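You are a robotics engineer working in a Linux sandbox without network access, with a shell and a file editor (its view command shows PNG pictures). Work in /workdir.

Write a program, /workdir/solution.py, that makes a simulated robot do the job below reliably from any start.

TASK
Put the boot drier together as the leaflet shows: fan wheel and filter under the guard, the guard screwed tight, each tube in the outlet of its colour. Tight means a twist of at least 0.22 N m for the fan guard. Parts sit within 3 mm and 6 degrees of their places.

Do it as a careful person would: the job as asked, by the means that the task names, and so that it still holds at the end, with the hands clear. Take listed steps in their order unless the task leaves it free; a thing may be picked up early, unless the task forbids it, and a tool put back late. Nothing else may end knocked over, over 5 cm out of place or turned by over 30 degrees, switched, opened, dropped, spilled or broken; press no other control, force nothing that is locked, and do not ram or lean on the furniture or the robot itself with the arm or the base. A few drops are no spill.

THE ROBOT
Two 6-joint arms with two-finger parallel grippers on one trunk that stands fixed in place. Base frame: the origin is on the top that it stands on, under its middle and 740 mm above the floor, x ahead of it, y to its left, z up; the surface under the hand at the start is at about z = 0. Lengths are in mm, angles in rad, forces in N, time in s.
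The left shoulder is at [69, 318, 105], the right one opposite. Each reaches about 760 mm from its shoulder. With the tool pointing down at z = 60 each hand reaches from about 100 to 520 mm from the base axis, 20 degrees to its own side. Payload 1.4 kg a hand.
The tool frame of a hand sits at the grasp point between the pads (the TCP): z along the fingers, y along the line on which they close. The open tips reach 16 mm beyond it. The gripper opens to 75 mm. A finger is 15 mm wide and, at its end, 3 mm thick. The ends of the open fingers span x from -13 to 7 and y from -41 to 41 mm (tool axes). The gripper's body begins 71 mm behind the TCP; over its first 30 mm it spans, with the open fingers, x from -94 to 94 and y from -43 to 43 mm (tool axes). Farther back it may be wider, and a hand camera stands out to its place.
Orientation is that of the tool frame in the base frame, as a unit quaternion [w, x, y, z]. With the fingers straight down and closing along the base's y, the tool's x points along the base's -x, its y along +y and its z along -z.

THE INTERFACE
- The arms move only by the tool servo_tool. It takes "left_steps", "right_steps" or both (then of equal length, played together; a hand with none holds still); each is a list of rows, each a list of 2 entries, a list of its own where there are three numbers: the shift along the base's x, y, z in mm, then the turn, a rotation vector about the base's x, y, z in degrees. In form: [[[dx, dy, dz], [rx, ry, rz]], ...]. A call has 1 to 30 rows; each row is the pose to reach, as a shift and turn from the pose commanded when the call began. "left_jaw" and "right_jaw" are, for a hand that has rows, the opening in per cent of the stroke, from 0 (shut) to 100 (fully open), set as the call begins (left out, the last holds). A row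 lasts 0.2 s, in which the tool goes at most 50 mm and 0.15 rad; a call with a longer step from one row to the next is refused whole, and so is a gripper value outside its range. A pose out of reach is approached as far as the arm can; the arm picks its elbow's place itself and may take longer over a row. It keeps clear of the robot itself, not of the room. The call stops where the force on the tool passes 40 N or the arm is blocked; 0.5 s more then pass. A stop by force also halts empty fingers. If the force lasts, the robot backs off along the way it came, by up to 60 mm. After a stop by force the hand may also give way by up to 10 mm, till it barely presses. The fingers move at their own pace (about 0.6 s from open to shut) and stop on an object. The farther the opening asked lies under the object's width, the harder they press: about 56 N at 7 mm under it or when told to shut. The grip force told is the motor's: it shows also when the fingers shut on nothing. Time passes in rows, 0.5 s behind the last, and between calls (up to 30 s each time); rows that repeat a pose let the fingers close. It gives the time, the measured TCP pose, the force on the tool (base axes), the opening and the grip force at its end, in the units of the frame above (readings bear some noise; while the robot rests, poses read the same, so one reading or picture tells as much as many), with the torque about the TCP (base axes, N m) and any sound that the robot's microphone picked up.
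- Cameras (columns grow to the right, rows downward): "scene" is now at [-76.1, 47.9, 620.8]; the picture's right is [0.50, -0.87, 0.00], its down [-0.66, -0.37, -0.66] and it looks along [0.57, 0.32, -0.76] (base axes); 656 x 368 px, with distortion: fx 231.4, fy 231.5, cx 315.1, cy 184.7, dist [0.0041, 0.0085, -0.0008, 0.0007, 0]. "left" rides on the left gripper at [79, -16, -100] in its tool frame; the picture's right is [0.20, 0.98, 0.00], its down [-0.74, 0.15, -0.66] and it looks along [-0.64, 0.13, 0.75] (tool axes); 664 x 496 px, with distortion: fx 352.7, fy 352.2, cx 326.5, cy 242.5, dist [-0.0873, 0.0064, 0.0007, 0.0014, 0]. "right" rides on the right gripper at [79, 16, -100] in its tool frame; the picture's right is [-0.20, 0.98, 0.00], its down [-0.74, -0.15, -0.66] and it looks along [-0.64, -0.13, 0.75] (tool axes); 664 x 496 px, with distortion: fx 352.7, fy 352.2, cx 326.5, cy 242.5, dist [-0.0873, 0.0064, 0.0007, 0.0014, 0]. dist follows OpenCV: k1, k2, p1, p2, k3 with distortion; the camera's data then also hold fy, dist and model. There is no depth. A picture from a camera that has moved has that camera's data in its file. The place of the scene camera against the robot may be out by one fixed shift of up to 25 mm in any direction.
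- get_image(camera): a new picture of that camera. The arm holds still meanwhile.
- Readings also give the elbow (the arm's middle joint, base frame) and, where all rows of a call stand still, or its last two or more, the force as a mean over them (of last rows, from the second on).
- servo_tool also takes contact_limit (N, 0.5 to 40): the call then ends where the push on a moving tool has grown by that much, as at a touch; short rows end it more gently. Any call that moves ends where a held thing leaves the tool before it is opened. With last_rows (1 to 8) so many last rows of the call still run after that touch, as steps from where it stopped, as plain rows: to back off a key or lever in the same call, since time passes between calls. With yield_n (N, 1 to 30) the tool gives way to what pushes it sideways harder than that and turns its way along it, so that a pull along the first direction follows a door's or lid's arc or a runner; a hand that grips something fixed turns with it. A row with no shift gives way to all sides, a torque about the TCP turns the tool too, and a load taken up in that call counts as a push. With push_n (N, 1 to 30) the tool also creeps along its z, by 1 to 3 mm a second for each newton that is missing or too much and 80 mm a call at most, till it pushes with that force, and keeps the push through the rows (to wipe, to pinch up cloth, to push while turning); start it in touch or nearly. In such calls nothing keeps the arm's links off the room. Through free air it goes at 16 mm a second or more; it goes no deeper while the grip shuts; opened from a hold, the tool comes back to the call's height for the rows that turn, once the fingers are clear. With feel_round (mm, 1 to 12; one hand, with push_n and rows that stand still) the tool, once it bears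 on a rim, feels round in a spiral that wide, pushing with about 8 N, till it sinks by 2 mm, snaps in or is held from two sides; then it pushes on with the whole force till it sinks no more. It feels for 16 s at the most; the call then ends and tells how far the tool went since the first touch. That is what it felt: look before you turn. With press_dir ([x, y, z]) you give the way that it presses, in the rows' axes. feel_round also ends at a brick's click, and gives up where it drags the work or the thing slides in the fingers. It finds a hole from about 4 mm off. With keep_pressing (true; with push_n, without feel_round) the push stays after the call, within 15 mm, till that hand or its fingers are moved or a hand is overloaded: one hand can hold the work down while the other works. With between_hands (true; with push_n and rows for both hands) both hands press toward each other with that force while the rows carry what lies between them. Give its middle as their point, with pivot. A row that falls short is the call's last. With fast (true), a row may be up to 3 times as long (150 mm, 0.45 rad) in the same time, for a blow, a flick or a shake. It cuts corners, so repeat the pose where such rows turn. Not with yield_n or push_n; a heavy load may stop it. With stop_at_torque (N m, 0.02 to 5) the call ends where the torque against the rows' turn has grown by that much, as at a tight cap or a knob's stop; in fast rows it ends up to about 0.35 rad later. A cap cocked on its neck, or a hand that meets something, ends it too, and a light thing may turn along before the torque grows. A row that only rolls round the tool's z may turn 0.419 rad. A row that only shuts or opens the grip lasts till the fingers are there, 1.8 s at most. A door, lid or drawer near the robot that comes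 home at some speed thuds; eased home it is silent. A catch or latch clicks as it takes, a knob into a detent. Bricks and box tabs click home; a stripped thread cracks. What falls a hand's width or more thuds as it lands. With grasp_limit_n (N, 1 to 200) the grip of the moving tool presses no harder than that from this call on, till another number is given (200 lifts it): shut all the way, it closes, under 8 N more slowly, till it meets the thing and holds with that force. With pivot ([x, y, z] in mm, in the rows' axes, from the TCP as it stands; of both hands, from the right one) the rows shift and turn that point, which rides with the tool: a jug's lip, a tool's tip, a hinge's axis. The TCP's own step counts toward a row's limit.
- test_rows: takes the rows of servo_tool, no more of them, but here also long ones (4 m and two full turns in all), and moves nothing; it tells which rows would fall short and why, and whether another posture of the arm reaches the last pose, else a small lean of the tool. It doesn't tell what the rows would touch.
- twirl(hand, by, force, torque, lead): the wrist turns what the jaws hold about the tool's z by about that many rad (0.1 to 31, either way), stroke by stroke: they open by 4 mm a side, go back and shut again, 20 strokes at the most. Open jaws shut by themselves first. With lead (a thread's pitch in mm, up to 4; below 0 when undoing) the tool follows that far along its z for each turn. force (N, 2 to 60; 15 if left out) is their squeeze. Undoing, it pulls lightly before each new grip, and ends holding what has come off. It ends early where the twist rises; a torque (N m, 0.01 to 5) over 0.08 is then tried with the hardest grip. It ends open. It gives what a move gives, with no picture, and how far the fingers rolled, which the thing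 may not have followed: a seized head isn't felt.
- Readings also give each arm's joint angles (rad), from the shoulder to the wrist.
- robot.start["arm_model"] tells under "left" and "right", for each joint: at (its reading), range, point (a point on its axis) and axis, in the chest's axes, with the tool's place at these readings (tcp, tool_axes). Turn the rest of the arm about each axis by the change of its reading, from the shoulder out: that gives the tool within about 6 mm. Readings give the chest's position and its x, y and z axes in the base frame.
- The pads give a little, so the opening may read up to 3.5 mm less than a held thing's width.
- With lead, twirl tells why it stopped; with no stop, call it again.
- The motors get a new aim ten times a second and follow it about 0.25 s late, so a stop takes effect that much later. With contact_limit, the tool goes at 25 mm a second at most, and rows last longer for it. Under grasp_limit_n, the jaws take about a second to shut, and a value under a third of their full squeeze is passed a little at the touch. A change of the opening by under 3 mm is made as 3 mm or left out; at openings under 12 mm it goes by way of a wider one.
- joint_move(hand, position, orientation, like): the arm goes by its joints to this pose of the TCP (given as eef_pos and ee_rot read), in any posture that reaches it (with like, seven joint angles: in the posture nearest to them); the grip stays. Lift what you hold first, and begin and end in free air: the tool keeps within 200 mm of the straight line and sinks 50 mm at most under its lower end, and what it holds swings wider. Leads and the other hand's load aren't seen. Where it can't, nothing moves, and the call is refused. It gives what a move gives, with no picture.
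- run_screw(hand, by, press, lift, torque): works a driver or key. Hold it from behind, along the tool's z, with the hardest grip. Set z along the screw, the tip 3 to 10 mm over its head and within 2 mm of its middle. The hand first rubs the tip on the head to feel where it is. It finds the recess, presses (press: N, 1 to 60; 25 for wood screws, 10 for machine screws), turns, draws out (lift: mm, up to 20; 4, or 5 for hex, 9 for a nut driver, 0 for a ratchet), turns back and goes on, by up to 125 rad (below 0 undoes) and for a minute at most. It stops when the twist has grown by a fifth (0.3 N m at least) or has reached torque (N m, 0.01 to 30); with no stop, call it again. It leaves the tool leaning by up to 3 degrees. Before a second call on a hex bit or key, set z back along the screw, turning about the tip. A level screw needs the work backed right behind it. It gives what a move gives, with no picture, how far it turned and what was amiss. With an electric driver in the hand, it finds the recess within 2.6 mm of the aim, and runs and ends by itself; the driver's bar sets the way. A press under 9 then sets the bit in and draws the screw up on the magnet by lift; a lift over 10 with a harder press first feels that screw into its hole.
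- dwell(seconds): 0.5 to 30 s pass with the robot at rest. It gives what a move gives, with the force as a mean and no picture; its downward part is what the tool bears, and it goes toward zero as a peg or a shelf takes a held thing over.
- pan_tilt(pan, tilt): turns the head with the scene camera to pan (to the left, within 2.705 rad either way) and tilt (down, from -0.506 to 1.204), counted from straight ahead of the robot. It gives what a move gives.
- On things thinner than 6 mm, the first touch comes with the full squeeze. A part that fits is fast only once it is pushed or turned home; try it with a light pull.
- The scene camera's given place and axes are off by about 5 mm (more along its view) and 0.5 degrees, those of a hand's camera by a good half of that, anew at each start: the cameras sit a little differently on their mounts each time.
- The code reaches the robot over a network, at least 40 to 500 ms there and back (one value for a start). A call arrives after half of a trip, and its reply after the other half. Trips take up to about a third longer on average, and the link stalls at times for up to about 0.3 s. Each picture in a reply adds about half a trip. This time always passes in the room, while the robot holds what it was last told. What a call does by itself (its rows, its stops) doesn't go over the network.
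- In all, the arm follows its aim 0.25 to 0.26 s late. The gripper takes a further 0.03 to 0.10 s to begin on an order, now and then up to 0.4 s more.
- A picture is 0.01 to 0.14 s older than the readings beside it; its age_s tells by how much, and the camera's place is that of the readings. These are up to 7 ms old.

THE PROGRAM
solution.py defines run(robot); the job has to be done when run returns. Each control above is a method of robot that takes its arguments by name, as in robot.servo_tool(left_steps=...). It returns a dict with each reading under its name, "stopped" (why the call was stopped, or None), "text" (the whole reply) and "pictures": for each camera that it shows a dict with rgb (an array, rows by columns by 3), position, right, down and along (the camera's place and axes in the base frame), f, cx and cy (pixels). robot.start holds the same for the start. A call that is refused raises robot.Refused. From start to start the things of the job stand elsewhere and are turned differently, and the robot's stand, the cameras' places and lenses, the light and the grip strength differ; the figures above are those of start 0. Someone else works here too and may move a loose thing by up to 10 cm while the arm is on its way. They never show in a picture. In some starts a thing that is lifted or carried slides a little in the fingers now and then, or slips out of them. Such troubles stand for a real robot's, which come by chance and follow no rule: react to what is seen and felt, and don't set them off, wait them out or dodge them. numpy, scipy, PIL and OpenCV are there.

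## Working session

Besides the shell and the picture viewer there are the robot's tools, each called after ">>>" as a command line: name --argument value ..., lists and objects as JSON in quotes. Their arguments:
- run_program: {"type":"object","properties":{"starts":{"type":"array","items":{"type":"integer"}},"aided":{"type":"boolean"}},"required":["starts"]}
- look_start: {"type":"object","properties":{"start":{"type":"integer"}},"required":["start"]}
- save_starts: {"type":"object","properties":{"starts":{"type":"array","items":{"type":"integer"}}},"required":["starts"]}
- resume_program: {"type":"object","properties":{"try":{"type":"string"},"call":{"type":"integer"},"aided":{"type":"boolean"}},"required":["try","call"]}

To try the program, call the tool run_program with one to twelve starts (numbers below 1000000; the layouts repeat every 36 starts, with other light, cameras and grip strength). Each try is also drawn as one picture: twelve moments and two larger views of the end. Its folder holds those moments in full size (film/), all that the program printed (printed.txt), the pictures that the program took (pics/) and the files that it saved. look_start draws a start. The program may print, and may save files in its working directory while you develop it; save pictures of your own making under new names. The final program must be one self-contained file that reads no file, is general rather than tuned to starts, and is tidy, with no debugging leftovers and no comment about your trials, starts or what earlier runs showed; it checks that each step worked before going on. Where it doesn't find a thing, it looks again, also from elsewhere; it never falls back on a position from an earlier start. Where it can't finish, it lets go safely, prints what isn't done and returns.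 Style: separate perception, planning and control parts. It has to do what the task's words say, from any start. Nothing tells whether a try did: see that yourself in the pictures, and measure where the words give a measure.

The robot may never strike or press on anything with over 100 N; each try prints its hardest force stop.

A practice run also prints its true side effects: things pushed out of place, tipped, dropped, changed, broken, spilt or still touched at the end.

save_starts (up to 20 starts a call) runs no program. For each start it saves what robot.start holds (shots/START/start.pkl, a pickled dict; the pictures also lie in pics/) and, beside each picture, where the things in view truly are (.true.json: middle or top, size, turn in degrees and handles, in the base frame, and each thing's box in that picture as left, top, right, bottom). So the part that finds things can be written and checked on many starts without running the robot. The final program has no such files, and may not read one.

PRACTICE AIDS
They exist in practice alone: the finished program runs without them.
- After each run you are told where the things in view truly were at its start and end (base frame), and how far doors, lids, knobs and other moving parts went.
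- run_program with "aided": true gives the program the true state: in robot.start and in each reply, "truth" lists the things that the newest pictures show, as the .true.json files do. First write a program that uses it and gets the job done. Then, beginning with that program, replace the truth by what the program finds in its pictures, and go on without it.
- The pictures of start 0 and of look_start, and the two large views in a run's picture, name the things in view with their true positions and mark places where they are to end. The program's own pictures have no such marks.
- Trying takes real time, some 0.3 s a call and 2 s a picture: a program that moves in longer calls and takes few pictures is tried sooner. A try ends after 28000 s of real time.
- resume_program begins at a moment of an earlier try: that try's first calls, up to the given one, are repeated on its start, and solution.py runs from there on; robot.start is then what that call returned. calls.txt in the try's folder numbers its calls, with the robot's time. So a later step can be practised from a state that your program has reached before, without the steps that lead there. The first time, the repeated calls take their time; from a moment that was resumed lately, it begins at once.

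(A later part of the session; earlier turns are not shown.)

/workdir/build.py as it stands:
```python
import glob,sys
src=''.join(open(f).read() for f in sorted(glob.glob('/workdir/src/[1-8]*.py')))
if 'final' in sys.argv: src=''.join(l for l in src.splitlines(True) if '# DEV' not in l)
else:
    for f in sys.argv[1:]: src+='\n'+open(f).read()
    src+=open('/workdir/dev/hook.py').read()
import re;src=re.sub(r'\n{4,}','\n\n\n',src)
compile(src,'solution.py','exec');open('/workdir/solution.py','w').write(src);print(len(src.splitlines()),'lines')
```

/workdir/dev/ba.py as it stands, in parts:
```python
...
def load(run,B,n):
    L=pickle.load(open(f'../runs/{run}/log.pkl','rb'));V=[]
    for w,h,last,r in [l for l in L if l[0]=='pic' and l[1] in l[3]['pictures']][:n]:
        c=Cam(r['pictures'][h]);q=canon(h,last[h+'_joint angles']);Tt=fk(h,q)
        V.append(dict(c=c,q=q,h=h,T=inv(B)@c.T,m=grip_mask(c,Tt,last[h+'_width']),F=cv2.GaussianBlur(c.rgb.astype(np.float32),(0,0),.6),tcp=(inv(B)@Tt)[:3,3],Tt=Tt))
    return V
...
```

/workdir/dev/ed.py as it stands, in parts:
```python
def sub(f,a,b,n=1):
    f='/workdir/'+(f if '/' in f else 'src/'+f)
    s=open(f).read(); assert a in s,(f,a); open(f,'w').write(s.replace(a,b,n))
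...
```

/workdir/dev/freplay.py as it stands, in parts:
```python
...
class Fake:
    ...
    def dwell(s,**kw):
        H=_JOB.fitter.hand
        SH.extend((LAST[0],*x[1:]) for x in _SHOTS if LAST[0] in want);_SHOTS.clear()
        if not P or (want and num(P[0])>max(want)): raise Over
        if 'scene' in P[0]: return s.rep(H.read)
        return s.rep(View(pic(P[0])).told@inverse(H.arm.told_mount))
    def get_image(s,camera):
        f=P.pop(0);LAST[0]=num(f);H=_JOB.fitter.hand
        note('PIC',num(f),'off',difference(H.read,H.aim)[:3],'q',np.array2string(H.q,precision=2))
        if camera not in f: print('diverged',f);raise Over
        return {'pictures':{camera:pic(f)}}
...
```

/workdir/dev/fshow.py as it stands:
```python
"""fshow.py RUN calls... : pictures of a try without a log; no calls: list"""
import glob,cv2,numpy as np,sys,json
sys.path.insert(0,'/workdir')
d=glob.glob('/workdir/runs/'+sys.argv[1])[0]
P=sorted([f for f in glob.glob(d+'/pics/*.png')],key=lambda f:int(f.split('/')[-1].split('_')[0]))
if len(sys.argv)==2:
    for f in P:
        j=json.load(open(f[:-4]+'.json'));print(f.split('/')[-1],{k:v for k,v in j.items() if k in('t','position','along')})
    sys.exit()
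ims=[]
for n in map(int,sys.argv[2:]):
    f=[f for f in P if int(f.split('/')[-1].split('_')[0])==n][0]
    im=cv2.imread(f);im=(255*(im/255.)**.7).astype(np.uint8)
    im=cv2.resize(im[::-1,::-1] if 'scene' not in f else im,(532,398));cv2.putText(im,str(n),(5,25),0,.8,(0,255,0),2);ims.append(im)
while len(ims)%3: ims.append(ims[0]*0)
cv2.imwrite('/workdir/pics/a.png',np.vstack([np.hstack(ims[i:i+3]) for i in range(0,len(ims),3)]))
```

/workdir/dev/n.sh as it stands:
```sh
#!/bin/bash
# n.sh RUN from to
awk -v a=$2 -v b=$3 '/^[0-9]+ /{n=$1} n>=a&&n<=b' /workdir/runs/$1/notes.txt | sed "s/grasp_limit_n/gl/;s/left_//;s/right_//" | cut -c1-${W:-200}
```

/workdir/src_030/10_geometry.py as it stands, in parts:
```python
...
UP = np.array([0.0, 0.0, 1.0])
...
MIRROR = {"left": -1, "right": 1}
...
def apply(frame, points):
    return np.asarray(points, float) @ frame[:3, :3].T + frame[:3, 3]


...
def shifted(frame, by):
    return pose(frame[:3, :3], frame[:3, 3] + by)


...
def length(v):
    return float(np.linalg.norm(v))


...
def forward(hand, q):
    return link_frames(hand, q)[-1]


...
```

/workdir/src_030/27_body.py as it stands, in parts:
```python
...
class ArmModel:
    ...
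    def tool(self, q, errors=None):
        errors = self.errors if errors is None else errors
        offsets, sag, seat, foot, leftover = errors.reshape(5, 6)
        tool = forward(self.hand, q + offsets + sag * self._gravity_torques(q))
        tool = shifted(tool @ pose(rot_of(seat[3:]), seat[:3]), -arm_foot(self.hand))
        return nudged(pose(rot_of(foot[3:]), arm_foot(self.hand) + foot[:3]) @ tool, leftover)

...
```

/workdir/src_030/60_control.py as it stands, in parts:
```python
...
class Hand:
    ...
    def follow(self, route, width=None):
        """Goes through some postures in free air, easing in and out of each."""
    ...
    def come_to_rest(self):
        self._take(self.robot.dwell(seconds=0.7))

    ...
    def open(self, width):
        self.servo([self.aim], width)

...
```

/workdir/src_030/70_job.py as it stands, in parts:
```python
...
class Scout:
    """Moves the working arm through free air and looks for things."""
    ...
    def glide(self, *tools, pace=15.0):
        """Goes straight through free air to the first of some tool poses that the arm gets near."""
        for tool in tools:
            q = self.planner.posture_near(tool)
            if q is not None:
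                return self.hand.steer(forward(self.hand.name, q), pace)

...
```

```bash
cd /workdir && W=190 dev/n.sh 031_start1021 335 366; sed -n '268,275p;347,376p' runs/030_start1021/calls.txt | awk '{printf "%s:%s:%s ",$1,$2,substr($4,1,1)}'; cat runs/030_start1021/printed.txt
```

```text
336 pic left
    cam [-0.3  0.3  0.1] [ 0.1  0.4 -0. ] glno:1.7 glno:1.7 bono:1.7 bono:1.7
337 servo 1r [  0.4  -6.  -11.3]  t 645.20 p [82.0, 14.4, 100.2] F [-0.4, 0.1, 0.3] Tz -0.02 w 49.90 g 0.00 
338 servo 2r [ -1.3 -11.2 -25.6] {'contact_limit': 20} t 647.20 p [81.5, 2.8, 75.7] F [0.3, -0.2, 0.5] Tz -0.01 w 49.90 g 0.00 
340 pic left
    cam [ 0.8  0.6 -0.5] [-0.   0.1 -0.1] glno:1.7 glno:1.7
341 servo 3r [-1.  -0.3 -0.1]  t 650.80 p [80.0, 2.2, 75.3] F [1.2, 0.5, -0.1] Tz -0.02 w 49.90 g 0.10 
342 servo 1r [0. 0. 0.] {'gl': 40, 'jaw': 0.0} t 652.80 p [80.1, 2.8, 74.2] F [0.5, -0.8, -0.3] Tz 0.01 w 30.70 g 37.40 
343 servo 4r [ 0.6  0.  23.2]  t 654.40 p [79.9, 2.6, 93.3] F [-0.1, -0.5, -1.1] Tz 0.03 w 30.70 g 37.70 
345 pic left
    slack 1 [0.96, 0.48]
    held True [-0.6  0.3 -0.2] [-0.4 -1.1  0.3]
    cam [-0.3 -0.1 -0.3] [0.1 0.1 0.1] glno:1.7 bono:1.7
346 servo 17r [247.5   1.7 160.5]  t 661.30 p [325.0, 3.5, 257.1] F [-3.5, 2.4, -2.9] Tz -0.02 w 30.70 g 37.80 
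347 servo 16r [252.5 277.1 -68.7]  t 665.30 p [579.5, 281.5, 184.4] F [2.0, 0.0, 2.1] Tz -0.02 w 30.70 g 37.50 
349 pic left
    slack 1 [0.95, 0.75]
    held True [-0.1  0.   0. ] [-0.1 -0.2  0. ]
    cam [ 1.5 -0.7 -0.7] [ 0.1 -0.1  0.2] gltu:1.7 botu:1.8
350 servo 3r [-1.   0.8  0.2]  t 668.90 p [579.5, 281.6, 184.2] F [1.7, 0.0, 0.4] Tz 0.01 w 30.70 g 37.90 
351 servo 3r [-1.   0.7  0.2]  t 670.40 p [578.4, 282.6, 183.5] F [2.2, 0.4, 0.9] Tz 0.02 w 30.70 g 37.70 
  entry 8.00 [ 0.8 -0.  -0.6] 19.19
352 servo 22r [ -2.3  -0.  -30.8]  t 675.60 p [580.4, 283.3, 165.0] F [-0.3, 0.2, 0.6] Tz 0.03 w 30.70 g 37.80 
  sw 3.85
353 servo 10r [ 3.1 -0.4 -1.9]  t 678.50 p [582.3, 282.8, 161.3] F [-3.7, -1.3, -0.1] Tz 0.03 w 30.70 g 37.80 
  pr -0.46 T[-0.1 -3.8 -0.1] 1
354 servo 1r [0. 0. 0.] {'jaw': 60.93} t 679.70 p [579.4, 283.0, 159.8] F [-0.6, 0.2, -0.7] Tz 0.01 w 45.40 g 0.00 
355 servo 5r [-10.3  -0.3  31.7]  t 681.60 p [569.2, 282.1, 182.0] F [-0.6, -1.1, -0.4] Tz 0.03 w 45.40 g 0.10 
356 servo 11r [-20.3  -4.1  16.6] {'jaw': 100.0} t 684.70 p [549.2, 278.7, 203.8] F [0.9, -0.2, -0.2] Tz 0.05 w 74.60 g 0.00 
358 pic left
    cam [-0.1  0.3 -0.6] [ 0.2  0.4 -0.1] blba:2.2 chpo:1.8 gltu:1.7 botu:1.8 glno:1.7
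  placed [0.1 0.2 0. ] 1.26 T[-1.4 -2.8 -0.1] 0
== glove nozzle cost 0.34 tilt 20.00 h 42.58
359 servo 28r [-428.5 -213.3  -96.9] {'jaw': 66.67} t 694.40 p [119.2, 65.0, 108.1] F [1.8, -1.6, 1.4] Tz -0.05 w 50.60 g 0.00 
361 pic left
    cam [ 1.  -0.5  0.3] [ 0.3  0.4 -0.5] blba:1.6 glno:1.7 bono:1.7 bono:1.6 gltu:1.7[ 1.4 -1.   0.2]
362 servo 1r [  1.6  -1.  -12.5]  t 697.80 p [121.2, 63.3, 95.9] F [-0.7, 0.1, 1.1] Tz 0.02 w 50.60 g 0.00 
363 servo 2r [  1.6  -6.3 -27.2] {'contact_limit': 20} t 699.80 p [123.5, 57.7, 69.1] F [-0.9, 1.2, 0.2] Tz 0.00 w 50.60 g 0.00 
365 pic left
    cam [0.3 0.5 0.2] [-0.  -0.  -0.1] blba:1.5 glno:1.7 bono:1.7
366 servo 3r [-0.2 -0.4 -1. ]  t 703.50 p [123.0, 56.8, 68.3] F [-0.1, -0.2, 0.8] Tz 0.03 w 50.60 g 0.00 
268:491.0:s 269:492.7:s 270:494.1:s 271:499.4:s 272:502.0:s 273:503.4:s 274:504.8:s 275:508.1:s 347:655.2:s 348:656.8:d 349:657.1:g 350:659.1:d 351:659.4:g 352:660.9:s 353:662.5:s 354:664.2:s 355:665.8:s 356:667.6:s 357:669.2:s 358:674.5:s 359:681.3:s 360:683.4:s 361:685.3:s 362:686.8:d 363:687.1:g 364:688.6:s 365:690.2:s 366:691.9:s 367:693.3:s 368:698.6:s 369:702.1:s 370:708.9:s 371:712.2:s 372:719.0:s 373:720.3:s 374:722.4:s 375:725.9:s 376:727.4:d Stopped because the glove nozzle stays on the rim. Not done: glove nozzle, glove nozzle, boot nozzle, boot nozzle.
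```

```bash
cd /workdir && python dev/fshow.py 030_start1021 276 289 291 294 298 307 && cat > dev/still.py <<'E'
import glob,pickle,numpy as np
np.set_printoptions(suppress=True,precision=2,linewidth=200)
rows=[]
for f in sorted(glob.glob('/workdir/runs/0[23]*/log.pkl')):
    L=pickle.load(open(f,'rb'))
    for n,(name,kw,r) in enumerate(L):
        if name=='get_image' and kw['camera']!='scene' and L[n-1][0]=='dwell':
            h=kw['camera'];a=L[n-1][2]
            if h+'_eef_pos' in r: d=np.array(r[h+'_eef_pos'])-a[h+'_eef_pos']
            else:
                from scipy.spatial.transform import Rotation as R
                w,x,y,z=a[h+'_ee_rot'];d=np.array(r['pictures'][h]['position'])-(a[h+'_eef_pos']+R.from_quat([x,y,z,w]).apply([79,-16 if h=='left' else 16,-100]))
            b=L[n-2][2];e=np.array(a[h+'_eef_pos'])-b.get(h+'_eef_pos',a[h+'_eef_pos'])
            rows.append((np.linalg.norm(d),f.split('/')[3],n,d,e,np.delete(a[h+'_joint angles'],2)))
print(len(rows),list(r.keys()))
D=np.array([r[0] for r in rows]);Q=np.array([r[5] for r in rows]);print(np.percentile(D,[50,90,99,99.9]))
for r in sorted(rows,key=lambda r:-r[0])[:25]: print(*r[1:])
for lo,hi in((0,.5),(.5,.6),(.6,.7),(.7,.8),(.8,.9),(.9,1.1),(1.1,3.2)):
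    k=(Q[:,2]>=lo)&(Q[:,2]<hi);print(lo,hi,k.sum(),(D[k]>1.2).sum())
E
python dev/still.py
```

```text
5484 ['stopped', 'text', 't', 'left_eef_pos', 'left_ee_rot', 'left_contact_force', 'left_torque', 'left_width', 'left_grip_force', 'left_joint angles', 'left_elbow', 'right_eef_pos', 'right_ee_rot', 'right_contact_force', 'right_torque', 'right_width', 'right_grip_force', 'right_joint angles', 'right_elbow', "left joints allow a turn about the tool's z of", 'chest position', 'chest axes', 'head pan, tilt', 'truth', 'pictures']
[0.71 1.1  1.39 1.55]
023_start121 250 [ 1.25 -0.2  -2.14] [25.8 -1.  11.5] [0.03 0.84 0.5  1.17 1.53 0.02]
024_start88 391 [ 0.21 -1.58  0.27] [ 0.   0.  -0.2] [ 0.06  0.26  1.32  0.92  1.53 -0.01]
029_start1011 217 [ 0.53 -1.43 -0.49] [ 0.   0.  -0.1] [-0.39  0.59  1.4   0.78  1.6   0.07]
024_start157 207 [ 0.32 -1.53  0.26] [ 0.1 -0.1  0. ] [-0.09 -0.39  2.42  0.65  1.51 -0.04]
029_start1013 55 [ 1.48 -0.57  0.08] [-0.1 -0.3 -0.3] [-0.15  0.17  1.89  1.    1.61  0.04]
023_start121 252 [-0.14 -0.32 -1.53] [0. 0. 0.] [0.03 0.84 0.55 1.17 1.53 0.02]
024_start157 210 [-0.16 -1.46  0.46] [0. 0. 0.] [0.47 0.14 1.74 0.94 1.53 0.06]
029_start1010 28 [ 1.23 -0.85  0.32] [-0.1  0.  -0.1] [-0.26  0.2   1.84  0.72  1.53  0.01]
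023_start36 75 [ 0.73 -1.34  0.15] [ 0.   0.2 -0.2] [0.19 0.44 1.27 1.31 1.57 0.06]
028_start123 50 [ 1.13 -1.02  0.03] [ 0.3  0.1 -0.2] [-0.19  0.01  2.01  1.03  1.6   0.03]
023_start36 199 [ 1.1  -0.97  0.4 ] [0.  0.  0.1] [-0.07  0.62  1.03  1.35  1.57  0.06]
023_start121 475 [ 1.15 -0.84  0.51] [-0.7  0.6 -0.8] [-0.01  0.13  1.66  0.78  1.54  0.04]
029_start1008 396 [-0.38 -1.4   0.4 ] [0.  0.1 0.1] [ 0.84  0.36  1.64  0.74  1.52 -0.07]
026_start119 45 [ 0.87 -1.15  0.41] [0.  0.  0.1] [-0.33  0.44  1.47  1.11  1.56  0.05]
026_start101 16 [-0.01 -1.47  0.31] [ 0.   0.  -0.1] [ 0.17 -0.08  1.77  1.25  1.39 -0.7 ]
031_start1021 19 [ 0.44 -1.43  0.05] [0.  0.1 0. ] [ 0.25 -0.33  2.21  0.51  1.55  0.05]
023_start36 337 [ 0.77 -1.27  0.19] [ 0.  -0.5 -0.3] [-0.04  0.44  1.19  0.87  1.57  0.08]
023_start36 412 [ 0.25 -1.46  0.21] [0.1 0.1 0.1] [0.85 0.36 1.56 0.83 1.58 0.1 ]
031_start1021 294 [ 0.08 -1.38  0.57] [-0.1  0.1  0. ] [0.13 0.09 1.88 0.14 1.57 0.05]
028_start123 22 [ 1.32 -0.67  0.15] [0.  0.1 0. ] [0.38 0.19 1.66 1.2  1.63 0.43]
029_start1008 295 [ 0.3  -1.39  0.44] [0.  0.  0.1] [0.09 0.47 1.1  1.24 1.58 0.07]
031_start1021 188 [ 0.56 -1.35  0.25] [ 0.  -0.1  0.1] [-0.02  0.61  1.11  1.08  1.55  0.09]
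024_start157 356 [-0.11 -1.44  0.33] [-0.3  0.  -0.9] [ 0.01  0.46  1.16  0.75  1.47 -0.03]
029_start1011 19 [ 0.23 -1.36 -0.49] [-0.3  0.  -0.2] [ 0.19 -0.36  2.26  0.61  1.58  0.03]
023_start36 25 [ 0.5  -1.34  0.31] [0.  0.1 0.2] [ 0.    0.59  1.12  1.31  1.54 -0.36]
0 0.5 7 1
0.5 0.6 16 2
0.6 0.7 32 6
0.7 0.8 77 4
0.8 0.9 156 4
0.9 1.1 717 40
1.1 3.2 4479 211
```

View /workdir/pics/a.png

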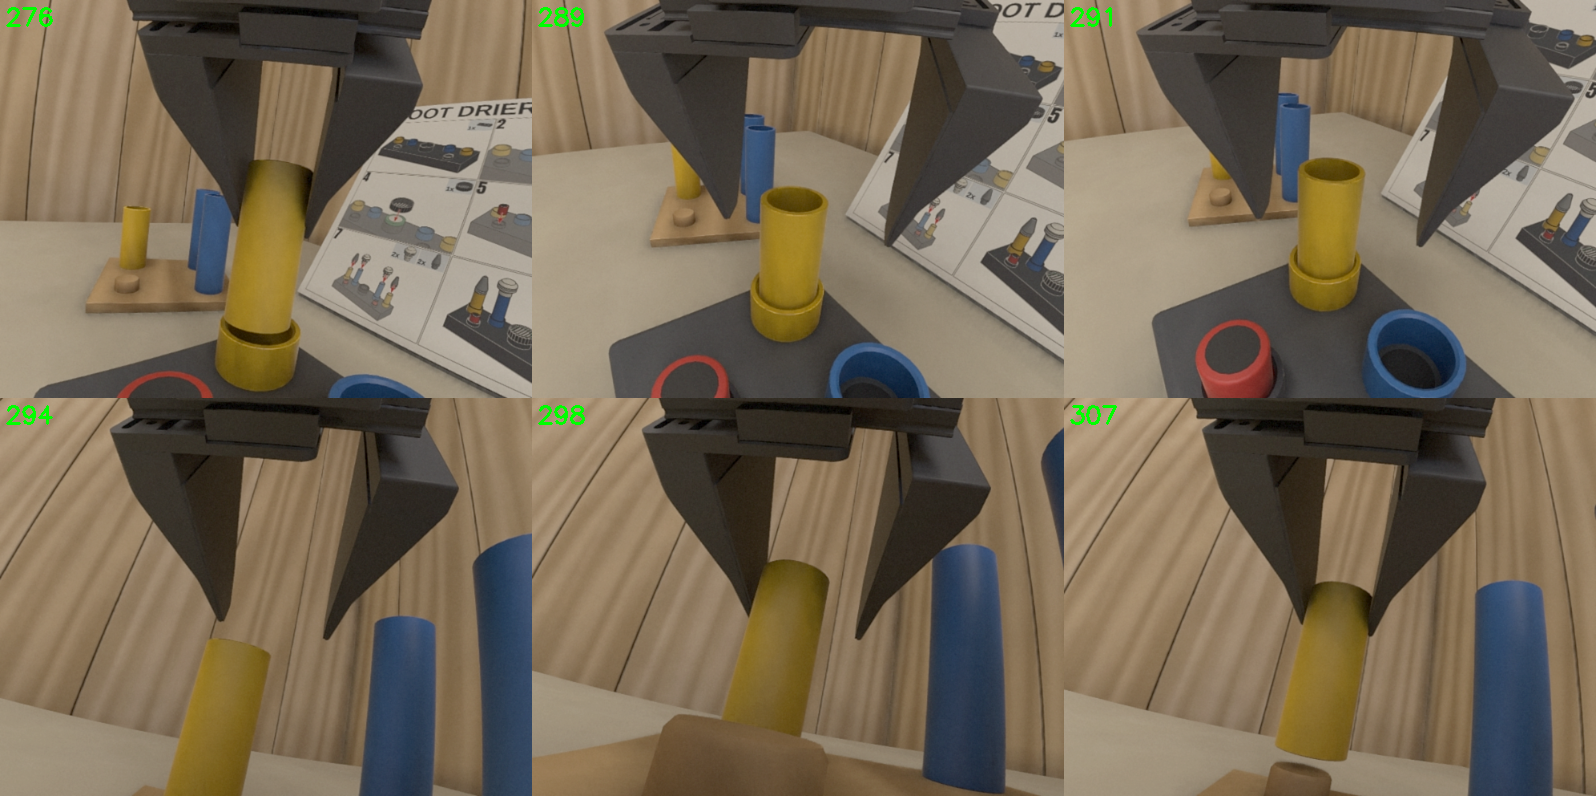

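```bash
cd /workdir && cat > dev/still2.py <<'E'
import glob,pickle,numpy as np
np.set_printoptions(suppress=True,precision=2,linewidth=200)
L=pickle.load(open('/workdir/runs/023_start121/log.pkl','rb'))
for n in range(246,256):
    name,kw,r=L[n];h='left'
    print(n,name,r.get('t'),r.get(h+'_eef_pos'),np.delete(r[h+'_joint angles'],2),r[h+'_contact_force'],r['stopped'],len(kw.get('left_steps',[])),np.array(kw['left_steps'][-1]).ravel() if 'left_steps' in kw else '',[p.get('age_s') for p in r['pictures'].values()])
print(L[248][2]['text'][:1500])
rows=[]
for f in sorted(glob.glob('/workdir/runs/0[23]*/log.pkl')):
    L=pickle.load(open(f,'rb'))
    for n,(name,kw,r) in enumerate(L):
        if name=='dwell' and L[n-1][0]=='servo_tool' and 'refused' not in L[n-1][2]:
            h='left' if 'left_steps' in L[n-1][1] else 'right'
            e=np.array(r[h+'_eef_pos'])-L[n-1][2][h+'_eef_pos']
            rows.append((np.linalg.norm(e),f.split('/')[3],n,e,np.delete(L[n-1][2][h+'_joint angles'],2),np.delete(r[h+'_joint angles'],2)))
for r in sorted(rows,key=lambda r:-r[0])[:12]: print(*r[1:])
print()
for r in sorted(rows,key=lambda r:r[4][2])[:24]: print(*r[1:])
E
python dev/still2.py
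```

```text
246 servo_tool 390.8 [577.5, 281.5, 124.9] [ 0.01  0.3   1.75  0.11  1.47 -0.04] [-1.3, 0.1, -0.1] None 1 [0. 0. 0. 0. 0. 0.] []
247 servo_tool 392.4 [562.2, 283.8, 149.4] [ 0.    0.23  1.74  0.2   1.46 -0.04] [1.6, 0.1, 0.2] None 5 [-14.31   2.38  32.65   0.23  -1.05   0.05] []
248 servo_tool 394.5 [581.2, 276.2, 167.8] [0.03 0.85 0.48 1.3  1.53 0.02] [3.2, -0.3, 0.4] None 7 [-1.21 -7.47  1.07  1.28 32.8   3.91] []
249 dwell 395.8 [607.0, 275.2, 179.3] [0.03 0.84 0.5  1.17 1.53 0.02] [-10.3, 1.1, -7.8] None 0  []Traceback (most recent call last):
  File "/workdir/dev/still2.py", line 6, in <module>
    print(n,name,r.get('t'),r.get(h+'_eef_pos'),np.delete(r[h+'_joint angles'],2),r[h+'_contact_force'],r['stopped'],len(kw.get('left_steps',[])),np.array(kw['left_steps'][-1]).ravel() if 'left_steps' in kw else '',[p.get('age_s') for p in r['pictures'].values()])
                                                          ~^^^^^^^^^^^^^^^^^^^
KeyError: 'left_joint angles'
```

```bash
cd /workdir && sed -i "s/np.delete(r\[h+'_joint angles'\],2),r\[h+'_contact_force'\],r\['stopped'\]/r.get(h+'_joint angles'),r.get(h+'_contact_force'),r.get('stopped')/" dev/still2.py && python dev/still2.py
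```

```text
246 servo_tool 390.8 [577.5, 281.5, 124.9] [0.005, 0.305, 0.0, 1.751, 0.112, 1.468, -0.035] [-1.3, 0.1, -0.1] None 1 [0. 0. 0. 0. 0. 0.] []
247 servo_tool 392.4 [562.2, 283.8, 149.4] [0.0, 0.232, 0.0, 1.74, 0.201, 1.461, -0.042] [1.6, 0.1, 0.2] None 5 [-14.31   2.38  32.65   0.23  -1.05   0.05] []
248 servo_tool 394.5 [581.2, 276.2, 167.8] [0.031, 0.846, 0.0, 0.478, 1.299, 1.534, 0.023] [3.2, -0.3, 0.4] None 7 [-1.21 -7.47  1.07  1.28 32.8   3.91] []
249 dwell 395.8 [607.0, 275.2, 179.3] [0.031, 0.836, 0.0, 0.497, 1.169, 1.534, 0.023] [-10.3, 1.1, -7.8] None 0  []
250 get_image None None None None None 0  [0.11]
251 dwell 397.4 [601.4, 275.3, 158.1] [0.031, 0.841, 0.0, 0.552, 1.169, 1.534, 0.023] [-25.5, 1.6, -17.4] None 0  []
252 get_image None None None None None 0  [0.106]
253 servo_tool 402.5 [593.6, 249.7, 130.3] [0.155, 0.822, 0.0, 0.689, 1.171, 1.962, 0.855] [9.3, -1.3, 3.4] None 17 [ -1.77 -27.84  -8.86  -3.91  -5.01  45.5 ] []
254 dwell 403.8 [594.4, 249.3, 121.6] [0.155, 0.838, 0.0, 0.695, 1.166, 1.962, 0.857] [9.7, -1.4, 3.1] None 0  []
255 get_image None None None None None 0  [0.113]
t: 394.5
left_eef_pos: [581.2, 276.2, 167.8]
left_ee_rot: [0.256, 0.009, 0.966, -0.025]
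left_contact_force: [3.2, -0.3, 0.4]
left_torque: [-0.06, -0.37, -0.02]
left_width: 74.8
left_grip_force: 0.0
left_joint angles: [0.031, 0.846, 0.0, 0.478, 1.299, 1.534, 0.023]
left_elbow: [277.0, 293.1, 280.1]
right_eef_pos: [397.7, -296.9, 118.9]
right_ee_rot: [-0.017, 0.001, 1.0, 0.002]
right_contact_force: [0.0, -0.6, -0.1]
right_torque: [0.02, -0.01, 0.01]
right_width: 75.0
right_grip_force: 0.0
right_joint angles: [0.007, 0.464, 0.0, 1.281, 1.431, 1.567, 0.009]
right_elbow: [198.0, -298.9, 341.0]
left joints allow a turn about the tool's z of: [2.094, -2.094]
chest position: [-0.2, -0.1, 105.0]
chest axes: [[1.0, 0.0, 0.0], [0.0, 1.0, 0.0], [0.0, 0.0, 1.0]]
head pan, tilt: [0.387, 0.953]
023_start121 249 [25.8 -1.  11.5] [0.03 0.85 0.48 1.3  1.53 0.02] [0.03 0.84 0.5  1.17 1.53 0.02]
023_start121 260 [ 0.9 -0.1  8.9] [-0.2   0.91  0.95  0.    1.59  0.06] [-0.2   0.9   0.94 -0.    1.59  0.06]
023_start121 254 [ 0.8 -0.4 -8.7] [0.15 0.82 0.69 1.17 1.96 0.85] [0.15 0.84 0.69 1.17 1.96 0.86]
023_start85 323 [-1.4  0.  -5.7] [-0.12  0.94  0.98 -0.14  1.51  0.02] [-0.12  0.94  0.99 -0.14  1.51  0.02]
023_start121 349 [-0.7 -0.2 -4.7] [-0.12  0.92  1.03 -0.28  1.51  0.02] [-0.12  0.92  1.04 -0.28  1.51  0.02]
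023_start85 193 [3.  0.2 0.4] [-0.    0.72  0.83  1.34  1.53  0.04] [-0.    0.73  0.81  1.33  1.53  0.04]
029_start1016 276 [-0.3  2.2 -1.9] [-0.14  0.85  1.06  0.11  1.24 -0.24] [-0.14  0.85  1.06  0.12  1.24 -0.24]
031_start1021 245 [1.3 0.  2.6] [0.04 0.82 0.56 1.22 1.53 0.02] [0.04 0.82 0.55 1.22 1.53 0.02]
023_start85 310 [-1.4  0.  -2.4] [0.12 0.16 1.71 0.31 1.56 0.05] [0.13 0.16 1.71 0.31 1.56 0.05]
023_start61 414 [-0.4  0.8 -2.6] [-0.12  1.2   0.49  0.44  1.58  0.03] [-0.12  1.2   0.5   0.44  1.58  0.03]
024_start157 299 [ 0.2 -2.3  1.2] [-0.15  0.89  0.93  0.18  1.2  -0.17] [-0.15  0.89  0.93  0.18  1.2  -0.17]
029_start1016 280 [ 0.  -2.5 -0.4] [-0.14  1.01  0.89  0.12  1.24 -0.24] [-0.14  1.01  0.89  0.12  1.24 -0.24]

025_start103 97 [ 0.  -0.1  0.2] [0.16 0.96 0.43 1.5  1.59 0.06] [0.16 0.96 0.43 1.5  1.59 0.06]
026_start107 304 [ 0.2 -0.2  0.9] [-0.15  1.04  0.43  1.38  1.62 -0.02] [-0.15  1.04  0.43  1.38  1.62 -0.02]
025_start107 847 [0.  0.  0.1] [ 0.44  0.84  0.47  1.39  1.44 -0.41] [ 0.44  0.84  0.47  1.39  1.44 -0.41]
023_start121 249 [25.8 -1.  11.5] [0.03 0.85 0.48 1.3  1.53 0.02] [0.03 0.84 0.5  1.17 1.53 0.02]
023_start70 258 [0.1 0.  0.2] [-0.54  1.02  0.48  1.    1.6  -0.03] [-0.54  1.02  0.48  1.    1.6  -0.03]
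023_start61 414 [-0.4  0.8 -2.6] [-0.12  1.2   0.49  0.44  1.58  0.03] [-0.12  1.2   0.5   0.44  1.58  0.03]
025_start103 183 [-0.2 -0.1 -2.2] [0.17 0.92 0.49 1.46 1.6  0.06] [0.17 0.92 0.5  1.46 1.6  0.06]
026_start119 350 [ 0.4 -0.3  1.5] [-0.18  1.01  0.49  1.33  1.57  0.06] [-0.18  1.01  0.48  1.33  1.57  0.06]
027_start107 239 [ 0.  -0.1 -0.1] [-0.15  1.01  0.5   1.34  1.63 -0.02] [-0.15  1.01  0.5   1.34  1.63 -0.02]
025_start97 436 [-0.1 -0.1  0.1] [-0.06  0.98  0.5   1.08  1.6   0.07] [-0.06  0.98  0.5   1.08  1.6   0.07]
025_start101 149 [0.  0.2 0.2] [0.15 0.9  0.54 1.44 1.58 0.04] [0.15 0.9  0.54 1.44 1.58 0.04]
026_start107 899 [0.  0.3 0.2] [ 0.11  0.91  0.54  1.38  1.28 -0.88] [ 0.11  0.91  0.54  1.38  1.28 -0.88]
031_start1021 245 [1.3 0.  2.6] [0.04 0.82 0.56 1.22 1.53 0.02] [0.04 0.82 0.55 1.22 1.53 0.02]
025_start97 530 [-0.1 -0.6 -0.7] [-0.06  0.95  0.57  1.04  1.61  0.06] [-0.06  0.95  0.57  1.05  1.61  0.06]
024_start157 263 [0.  0.  0.1] [-0.22  1.13  0.58  0.19  1.59  0.06] [-0.21  1.13  0.58  0.19  1.59  0.06]
025_start107 38 [0.1 0.2 0.3] [-0.27  0.96  0.58  1.49  1.6  -0.36] [-0.27  0.96  0.58  1.49  1.6  -0.36]
027_start97 490 [ 0.   0.  -0.1] [-0.12  1.15  0.59  0.4   1.58  0.03] [-0.12  1.15  0.59  0.4   1.58  0.03]
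026_start119 377 [ 0.1 -0.1  0. ] [-0.07  0.85  0.59  1.38  1.56  0.06] [-0.07  0.85  0.59  1.38  1.56  0.06]
024_start90 345 [ 0.   0.  -0.1] [-0.01  0.72  0.59  1.48  1.59  0.04] [-0.01  0.72  0.59  1.48  1.59  0.04]
026_start110 413 [ 0.1 -0.1  0.2] [-0.34  0.86  0.6   1.38  1.56  0.03] [-0.34  0.87  0.59  1.38  1.56  0.03]
025_start107 362 [ 0.  -0.1 -0.5] [-0.29  0.94  0.61  1.48  1.63 -0.01] [-0.29  0.94  0.61  1.48  1.63 -0.01]
024_start88 247 [0.  0.  0.3] [-0.03  0.81  0.62  1.45  1.55  0.02] [-0.02  0.81  0.62  1.45  1.55  0.02]
023_start85 275 [ 0.2 -0.5 -0.2] [-0.21  1.1   0.62  0.16  1.59  0.06] [-0.21  1.11  0.62  0.17  1.59  0.06]
026_start107 301 [0.1 0.  0.1] [-0.13  0.92  0.63  1.12  1.64 -0.01] [-0.13  0.92  0.63  1.12  1.64 -0.01]
```

```bash
cd /workdir && python - <<'E'
import pickle,glob,collections,re
L=pickle.load(open('/workdir/runs/023_start121/log.pkl','rb'))
known=("t:","chest","head pan","left joints allow","right joints allow")+tuple(a+b for a in("left_","right_") for b in("eef","ee_","contact","mean f","torque","width","grip_f","joint","elbow"))
for n in range(247,262):
    print(n,L[n][0],L[n][2].get('left_eef_pos'),L[n][2].get('left_contact_force'),[l for l in L[n][2].get('text','').split('\n') if l.strip() and not l.startswith(known)][:3])
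C=collections.Counter()
for f in sorted(glob.glob('/workdir/runs/0[23]*/log.pkl')):
    for name,kw,r in pickle.load(open(f,'rb')):
        if name in('dwell','servo_tool'):
            for l in r.get('text','').split('\n'):
                if l.strip() and not l.startswith(known): C[name,re.sub(r'-?[\d.]+','#',l)[:150]]+=1
for k,v in C.most_common(20): print(v,k)
E
grep -n "def enter_on" -A8 src/40_world.py; grep -n "enter_on" src/*.py; cat dev/ed.py
```

```text
247 servo_tool [562.2, 283.8, 149.4] [1.6, 0.1, 0.2] []
248 servo_tool [581.2, 276.2, 167.8] [3.2, -0.3, 0.4] []
249 dwell [607.0, 275.2, 179.3] [-10.3, 1.1, -7.8] []
250 get_image None None ['taken']
251 dwell [601.4, 275.3, 158.1] [-25.5, 1.6, -17.4] []
252 get_image None None ['taken']
253 servo_tool [593.6, 249.7, 130.3] [9.3, -1.3, 3.4] []
254 dwell [594.4, 249.3, 121.6] [9.7, -1.4, 3.1] []
255 get_image None None ['taken']
256 servo_tool [750.3, 437.0, 141.2] [-3.7, -1.3, -4.9] ['stops so far: 1, the hardest at 40 N', 'stopped in row 18 (left hand): the force on the tool passed its limit at 40 N (the readings are from after the stop); the commanded pose is now the measured one']
257 servo_tool [749.1, 435.2, 133.9] [-10.8, -2.4, -6.0] ['stops so far: 1, the hardest at 40 N']
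258 servo_tool [748.7, 434.6, 133.4] [-19.8, -4.1, -8.5] ['stops so far: 1, the hardest at 40 N']
259 servo_tool [744.3, 439.3, 147.4] [9.3, 2.6, 0.6] ['stops so far: 1, the hardest at 40 N']
260 dwell [745.2, 439.2, 156.3] [8.0, 1.4, 1.2] ['stops so far: 1, the hardest at 40 N']
261 get_image None None ['taken']
218 ('servo_tool', 'stops so far: #, the hardest at # N')
77 ('dwell', 'stops so far: #, the hardest at # N')
39 ('servo_tool', 'stops so far: #')
12 ('servo_tool', 'heard: thud')
9 ('dwell', 'stops so far: #')
7 ('servo_tool', "left hand out of reach, approached as far as the arm can: row # (row #: the arm would meet the robot's body; short by # mm and # rad)")
5 ('servo_tool', 'stopped in row # (left hand): the force on the tool passed its limit at # N (the readings are from after the stop); the commanded pose is now the meas')
1 ('servo_tool', 'stopped in row # (left hand): the arm was blocked; the commanded pose is now the measured one')
147:    def enter_on(self, thing, spreads):
148-        """Enters a thing that sits on its carrier and so shares the errors of that."""
149-        if thing not in self.things:
150-            self.things.append(thing)
151-        self.belief.enter(thing, independent(spreads), thing.carrier,
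152-                          carried_along(thing.foot - thing.carrier.foot))
153-
154-    def enter_loose(self, thing):
155-        self.lost.discard(thing)
src/40_world.py:120:                    self.enter_on(Thing(item, thing.frame @ pose(at=at), thing), self.ON_CARRIER)
src/40_world.py:147:    def enter_on(self, thing, spreads):
src/70_job.py:303:        world.enter_on(part, [0.8, 0.8, 2.0, 2 * DEG, 2 * DEG, 0])
src/70_job.py:349:        self.world.enter_on(guard, [0.3, 0.3, 2.5, 2 * DEG, 2 * DEG, 0])
def sub(f,a,b,n=1):
    f='/workdir/'+(f if '/' in f else 'src/'+f)
    s=open(f).read(); assert a in s,(f,a); open(f,'w').write(s.replace(a,b,n))
def between(f,a,b,new):
    f='/workdir/'+(f if '/' in f else 'src/'+f)
    s=open(f).read();i=s.index(a);j=s.index(b,i) if b else len(s);open(f,'w').write(s[:i]+new+s[j:])
```

```bash
cd /workdir && paste <(ls runs/030_start1021/pics | grep png | sort -n | tail -n +4) <(grep get_image runs/030_start1021/calls.txt) | sed -n '39,46p'; sed -n '238,258p' runs/030_start1021/calls.txt; W=200 dev/n.sh 031_start1021 242 250
cat > solution.py <<'E'
import numpy as np
def run(robot):
    def show(r): print(r["t"], r["left_eef_pos"], r["left_joint angles"], r["left_contact_force"], r["left_torque"], r["stopped"])
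    show(robot.start)
    for _ in range(8): show(robot.dwell(seconds=0.5))
    robot.get_image(camera="scene"); robot.get_image(camera="right")
    show(robot.pan_tilt(pan=0.3, tilt=0.45))
    robot.get_image(camera="scene")
E
```

```text
273_left.png	233 413.2 s get_image
276_left.png	236 419.6 s get_image
289_left.png	247 451.8 s get_image
291_left.png	249 454.4 s get_image
294_left.png	252 463.3 s get_image
298_left.png	256 468.7 s get_image
307_left.png	264 480.4 s get_image
310_left.png	267 489.6 s get_image
238 423.1 s servo_tool
239 428.3 s servo_tool
240 431.2 s servo_tool
241 432.4 s servo_tool
242 434.3 s servo_tool
243 439.9 s servo_tool
244 445.2 s servo_tool
245 450.2 s servo_tool
246 451.5 s dwell
247 451.8 s get_image
248 454.1 s dwell
249 454.4 s get_image
250 461.4 s servo_tool
251 463.0 s dwell
252 463.3 s get_image
253 464.9 s servo_tool
254 466.9 s servo_tool
255 468.4 s dwell
256 468.7 s get_image
257 470.1 s servo_tool
258 472.1 s servo_tool
242 servo 22r [29.2 -3.8  0.8] {'jaw': 100.0} t 451.50 p [584.7, 280.2, 156.0] F [2.7, -0.1, 0.6] Tz -0.07 w 74.90 g 0.10 
243 servo 21r [ 0.2 -2.7 -0.9] {'jaw': 100.0} t 456.50 p [585.6, 278.1, 154.0] F [-9.0, 0.4, -3.8] Tz 0.03 w 74.90 g 0.10 
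244 servo 21r [-25.7  -1.6  -3.5] {'jaw': 100.0} t 461.60 p [589.1, 274.7, 164.1] F [-10.8, 0.1, -5.7] Tz -0.04 w 74.90 g 0.00 
246 pic left
    freer True 0.63 3.59
248 pic left
    freer False 0.63 3.54
    cam [-9.1  0.9 -7.9] [-0.2 -0.4  0.3] blba:2.2[1.8 0.4 0. ] gltu:1.5 botu:1.7 gltu:1.7
  placed [ 1.  -0.9  0.1] 1.48 T[-3.2 -3.6  0.1] 0
== glove tube cost 2.22 tilt 70.00 h 66.76
249 servo 24r [164.9 164.2  -6.2] {'jaw': 63.73} t 472.70 p [725.6, 437.6, 138.6] F [6.8, 1.1, 1.2] Tz 0.02 w 48.00 g 0.10 
```

>>> resume_program --try "030_start1021" --call 245 --aided true

```text
start 1021: the program ran to its end; ended at 464 s after 12 calls; force stops 1, the hardest at 40 N; side effects: none; picture: runs/032_start1021/film.png
truly, at the start (base frame, mm): fan wheel middle [402.0, 382.0, 10.0], turned -159.0 degrees; air filter middle [370.0, 280.0, 6.0], turned -131.0 degrees; charcoal pot middle [567.0, 403.0, 15.0], turned -146.0 degrees; charcoal pot middle [296.0, 307.0, 15.0], turned -163.0 degrees; glove tube middle [774.0, 444.0, 45.0], turned -155.0 degrees; glove nozzle middle [148.0, 81.0, 42.0], turned -123.0 degrees; boot tube middle [808.0, 371.0, 60.0], turned -155.0 degrees; boot nozzle middle [215.0, 37.0, 37.0], turned -123.0 degrees; boot tube middle [744.0, 342.0, 60.0], turned -155.0 degrees; boot nozzle middle [176.0, -21.0, 37.0], turned -123.0 degrees; glove tube middle [710.0, 414.0, 45.0], turned -155.0 degrees; glove nozzle middle [109.0, 23.0, 42.0], turned -123.0 degrees; fan guard middle [293.0, 217.0, 10.0], turned -128.0 degrees; nozzle holder middle [162.0, 30.0, 11.0], turned -123.0 degrees; leaflet middle [701.0, 31.0, 133.0], turned -137.0 degrees
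truly, at the end (base frame, mm): fan wheel middle [467.0, 198.0, 55.0], turned 166.0 degrees; air filter middle [467.0, 198.0, 72.0], turned -147.0 degrees; charcoal pot middle [367.0, 145.0, 60.0], turned 173.0 degrees; charcoal pot middle [519.0, 298.0, 60.0], turned -163.0 degrees; boot tube middle [808.0, 371.0, 60.0], turned -155.0 degrees; boot tube middle [744.0, 342.0, 60.0], turned -155.0 degrees; glove tube middle [585.0, 278.0, 80.0], turned -166.0 degrees; fan guard middle [467.0, 198.0, 71.0], turned -136.0 degrees; blower base middle [467.0, 198.0, 35.0], turned -135.0 degrees; tube board middle [759.0, 393.0, 11.0], turned -155.0 degrees; leaflet middle [701.0, 31.0, 133.0], turned -137.0 degrees
450.2 [599.6, 274.8, 165.0] [0.033, 0.834, 0.0, 0.538, 1.183, 1.534, 0.021] [-19.6, 0.6, -13.5] [-0.01, -0.9, -0.01] None
451.5 [599.6, 274.6, 132.7] [0.033, 0.874, 0.0, 0.579, 1.168, 1.534, 0.023] [8.7, -0.8, 2.6] [0.01, -0.09, 0.02] stopped (left hand): the force on the tool passed its limit at 40 N (the readings are from after the stop); the commanded pose is now the measured one
452.8 [594.2, 275.2, 125.5] [0.033, 0.881, 0.0, 0.586, 1.185, 1.534, 0.023] [9.4, -0.2, 2.2] [0.0, 0.01, -0.02] None
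454.2 [594.2, 275.2, 125.6] [0.033, 0.88, 0.0, 0.586, 1.185, 1.534, 0.023] [9.3, -0.3, 2.4] [-0.04, -0.02, 0.0] None
455.5 [594.1, 275.2, 125.7] [0.033, 0.88, 0.0, 0.586, 1.185, 1.534, 0.023] [9.6, -1.2, 2.0] [0.02, 0.01, -0.03] None
456.8 [594.0, 275.2, 125.8] [0.033, 0.88, 0.0, 0.588, 1.185, 1.534, 0.023] [9.0, -0.6, 2.9] [-0.02, -0.02, 0.02] None
458.2 [594.0, 275.2, 125.9] [0.033, 0.88, 0.0, 0.588, 1.185, 1.534, 0.023] [9.1, 0.7, 2.3] [0.03, 0.01, -0.01] None
459.5 [593.9, 275.2, 126.0] [0.033, 0.88, 0.0, 0.588, 1.185, 1.534, 0.023] [8.3, -0.2, 2.8] [0.0, 0.01, 0.0] None
460.8 [594.2, 275.0, 126.0] [0.033, 0.878, 0.0, 0.588, 1.185, 1.534, 0.023] [8.5, -0.4, 1.9] [0.0, 0.05, -0.01] None
463.4 [594.1, 275.0, 126.1] [0.033, 0.878, 0.0, 0.59, 1.185, 1.534, 0.023] [8.5, -0.7, 2.3] [-0.04, -0.02, 0.02] None
```

```bash
cd /workdir && ls runs/032_start1021/pics runs/032_start1021/film && python - <<'E'
import cv2,glob,numpy as np
f=sorted(glob.glob('/workdir/runs/032_start1021/pics/*scene.png'))[-1]
a=cv2.imread(f);a=(255*(a/255.)**.6).astype(np.uint8)
cv2.imwrite('/workdir/pics/a.png',cv2.resize(a[60:330,100:480],None,fx=3,fy=3,interpolation=cv2.INTER_CUBIC))
E
```

```text
runs/032_start1021/film:
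00_0s.png
01_27s.png
02_50s.png
03_73s.png
04_101s.png
05_131s.png
06_174s.png
07_220s.png
08_277s.png
09_344s.png
10_428s.png
11_464s.png

runs/032_start1021/pics:
297_scene.json
297_scene.png
298_right.json
298_right.png
300_scene.json
300_scene.png
```

View /workdir/pics/a.png

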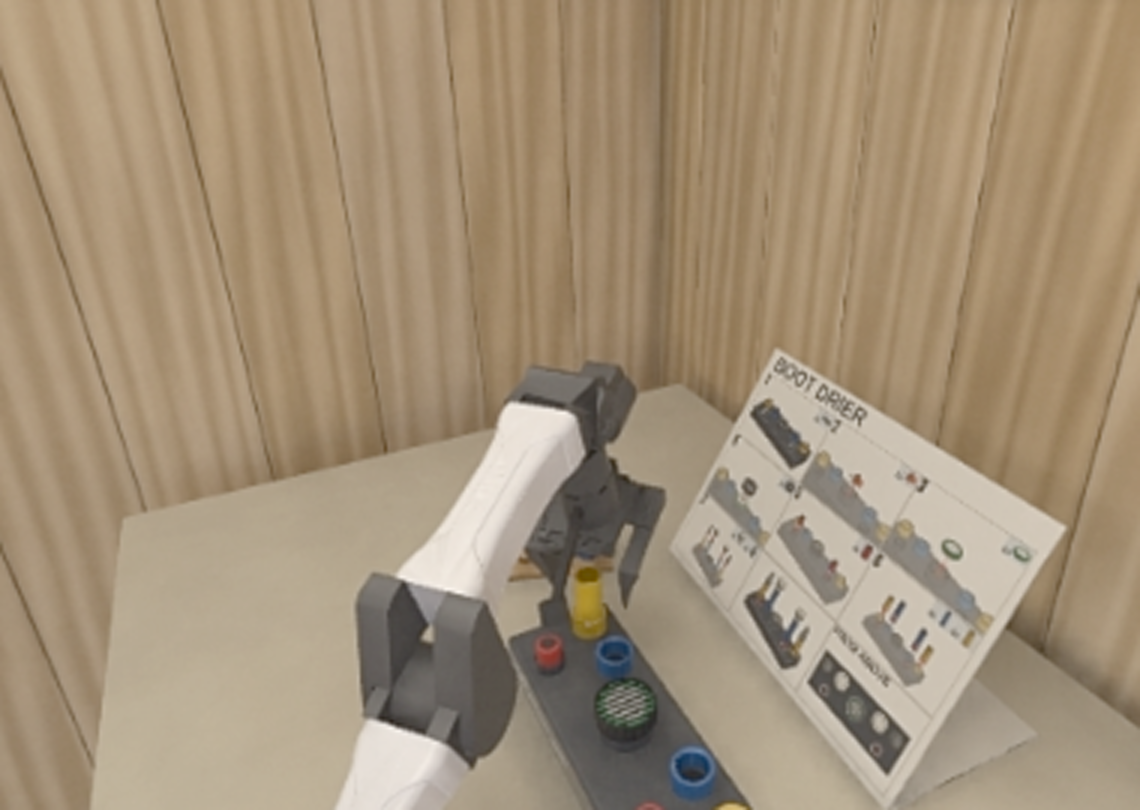

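```bash
cd /workdir && cat > dev/str.py <<'E'
def run(robot):
    s = Scout(robot); hand = s.hand; global _JOB
    class J: fitter = s
    _JOB = J
    s.glide(shifted(hand.tool, (340 - hand.tool[2, 3]) * UP), pace=25)
    out = []
    for q1, q3 in ((0.75, 1.4), (0.75, 1.0), (0.9, 0.3)):
        line = []
        for q2 in (0.9, 0.75, 0.65, 0.55, 0.46):
            q = np.r_[-MIRROR[hand.name] * 0.2, q1 - 0.6 * (q2 - 0.46), q2, q3, 0, 0]
            try:
                hand.follow([hand.q, q]); hand.aim = forward(hand.name, q); hand.come_to_rest()
            except Mishap as m: line.append("STOP")
            F = length(hand.reply[hand.name + "_contact_force"])
            line.append(f"{q2}:{(100 * (hand.q - q)[1:4]).round().astype(int)} {length(hand.read[:3,3]-forward(hand.name,q)[:3,3]):.0f}mm {F:.0f}N" + ("S" if hand.reply["stopped"] else ""))
            if hand.reply["stopped"]: hand.aim = hand.read
            if F > 18 or hand.reply["stopped"]: break
        print(q3, " | ".join(line))
E
python build.py dev/str.py
```

```text
2574 lines
```

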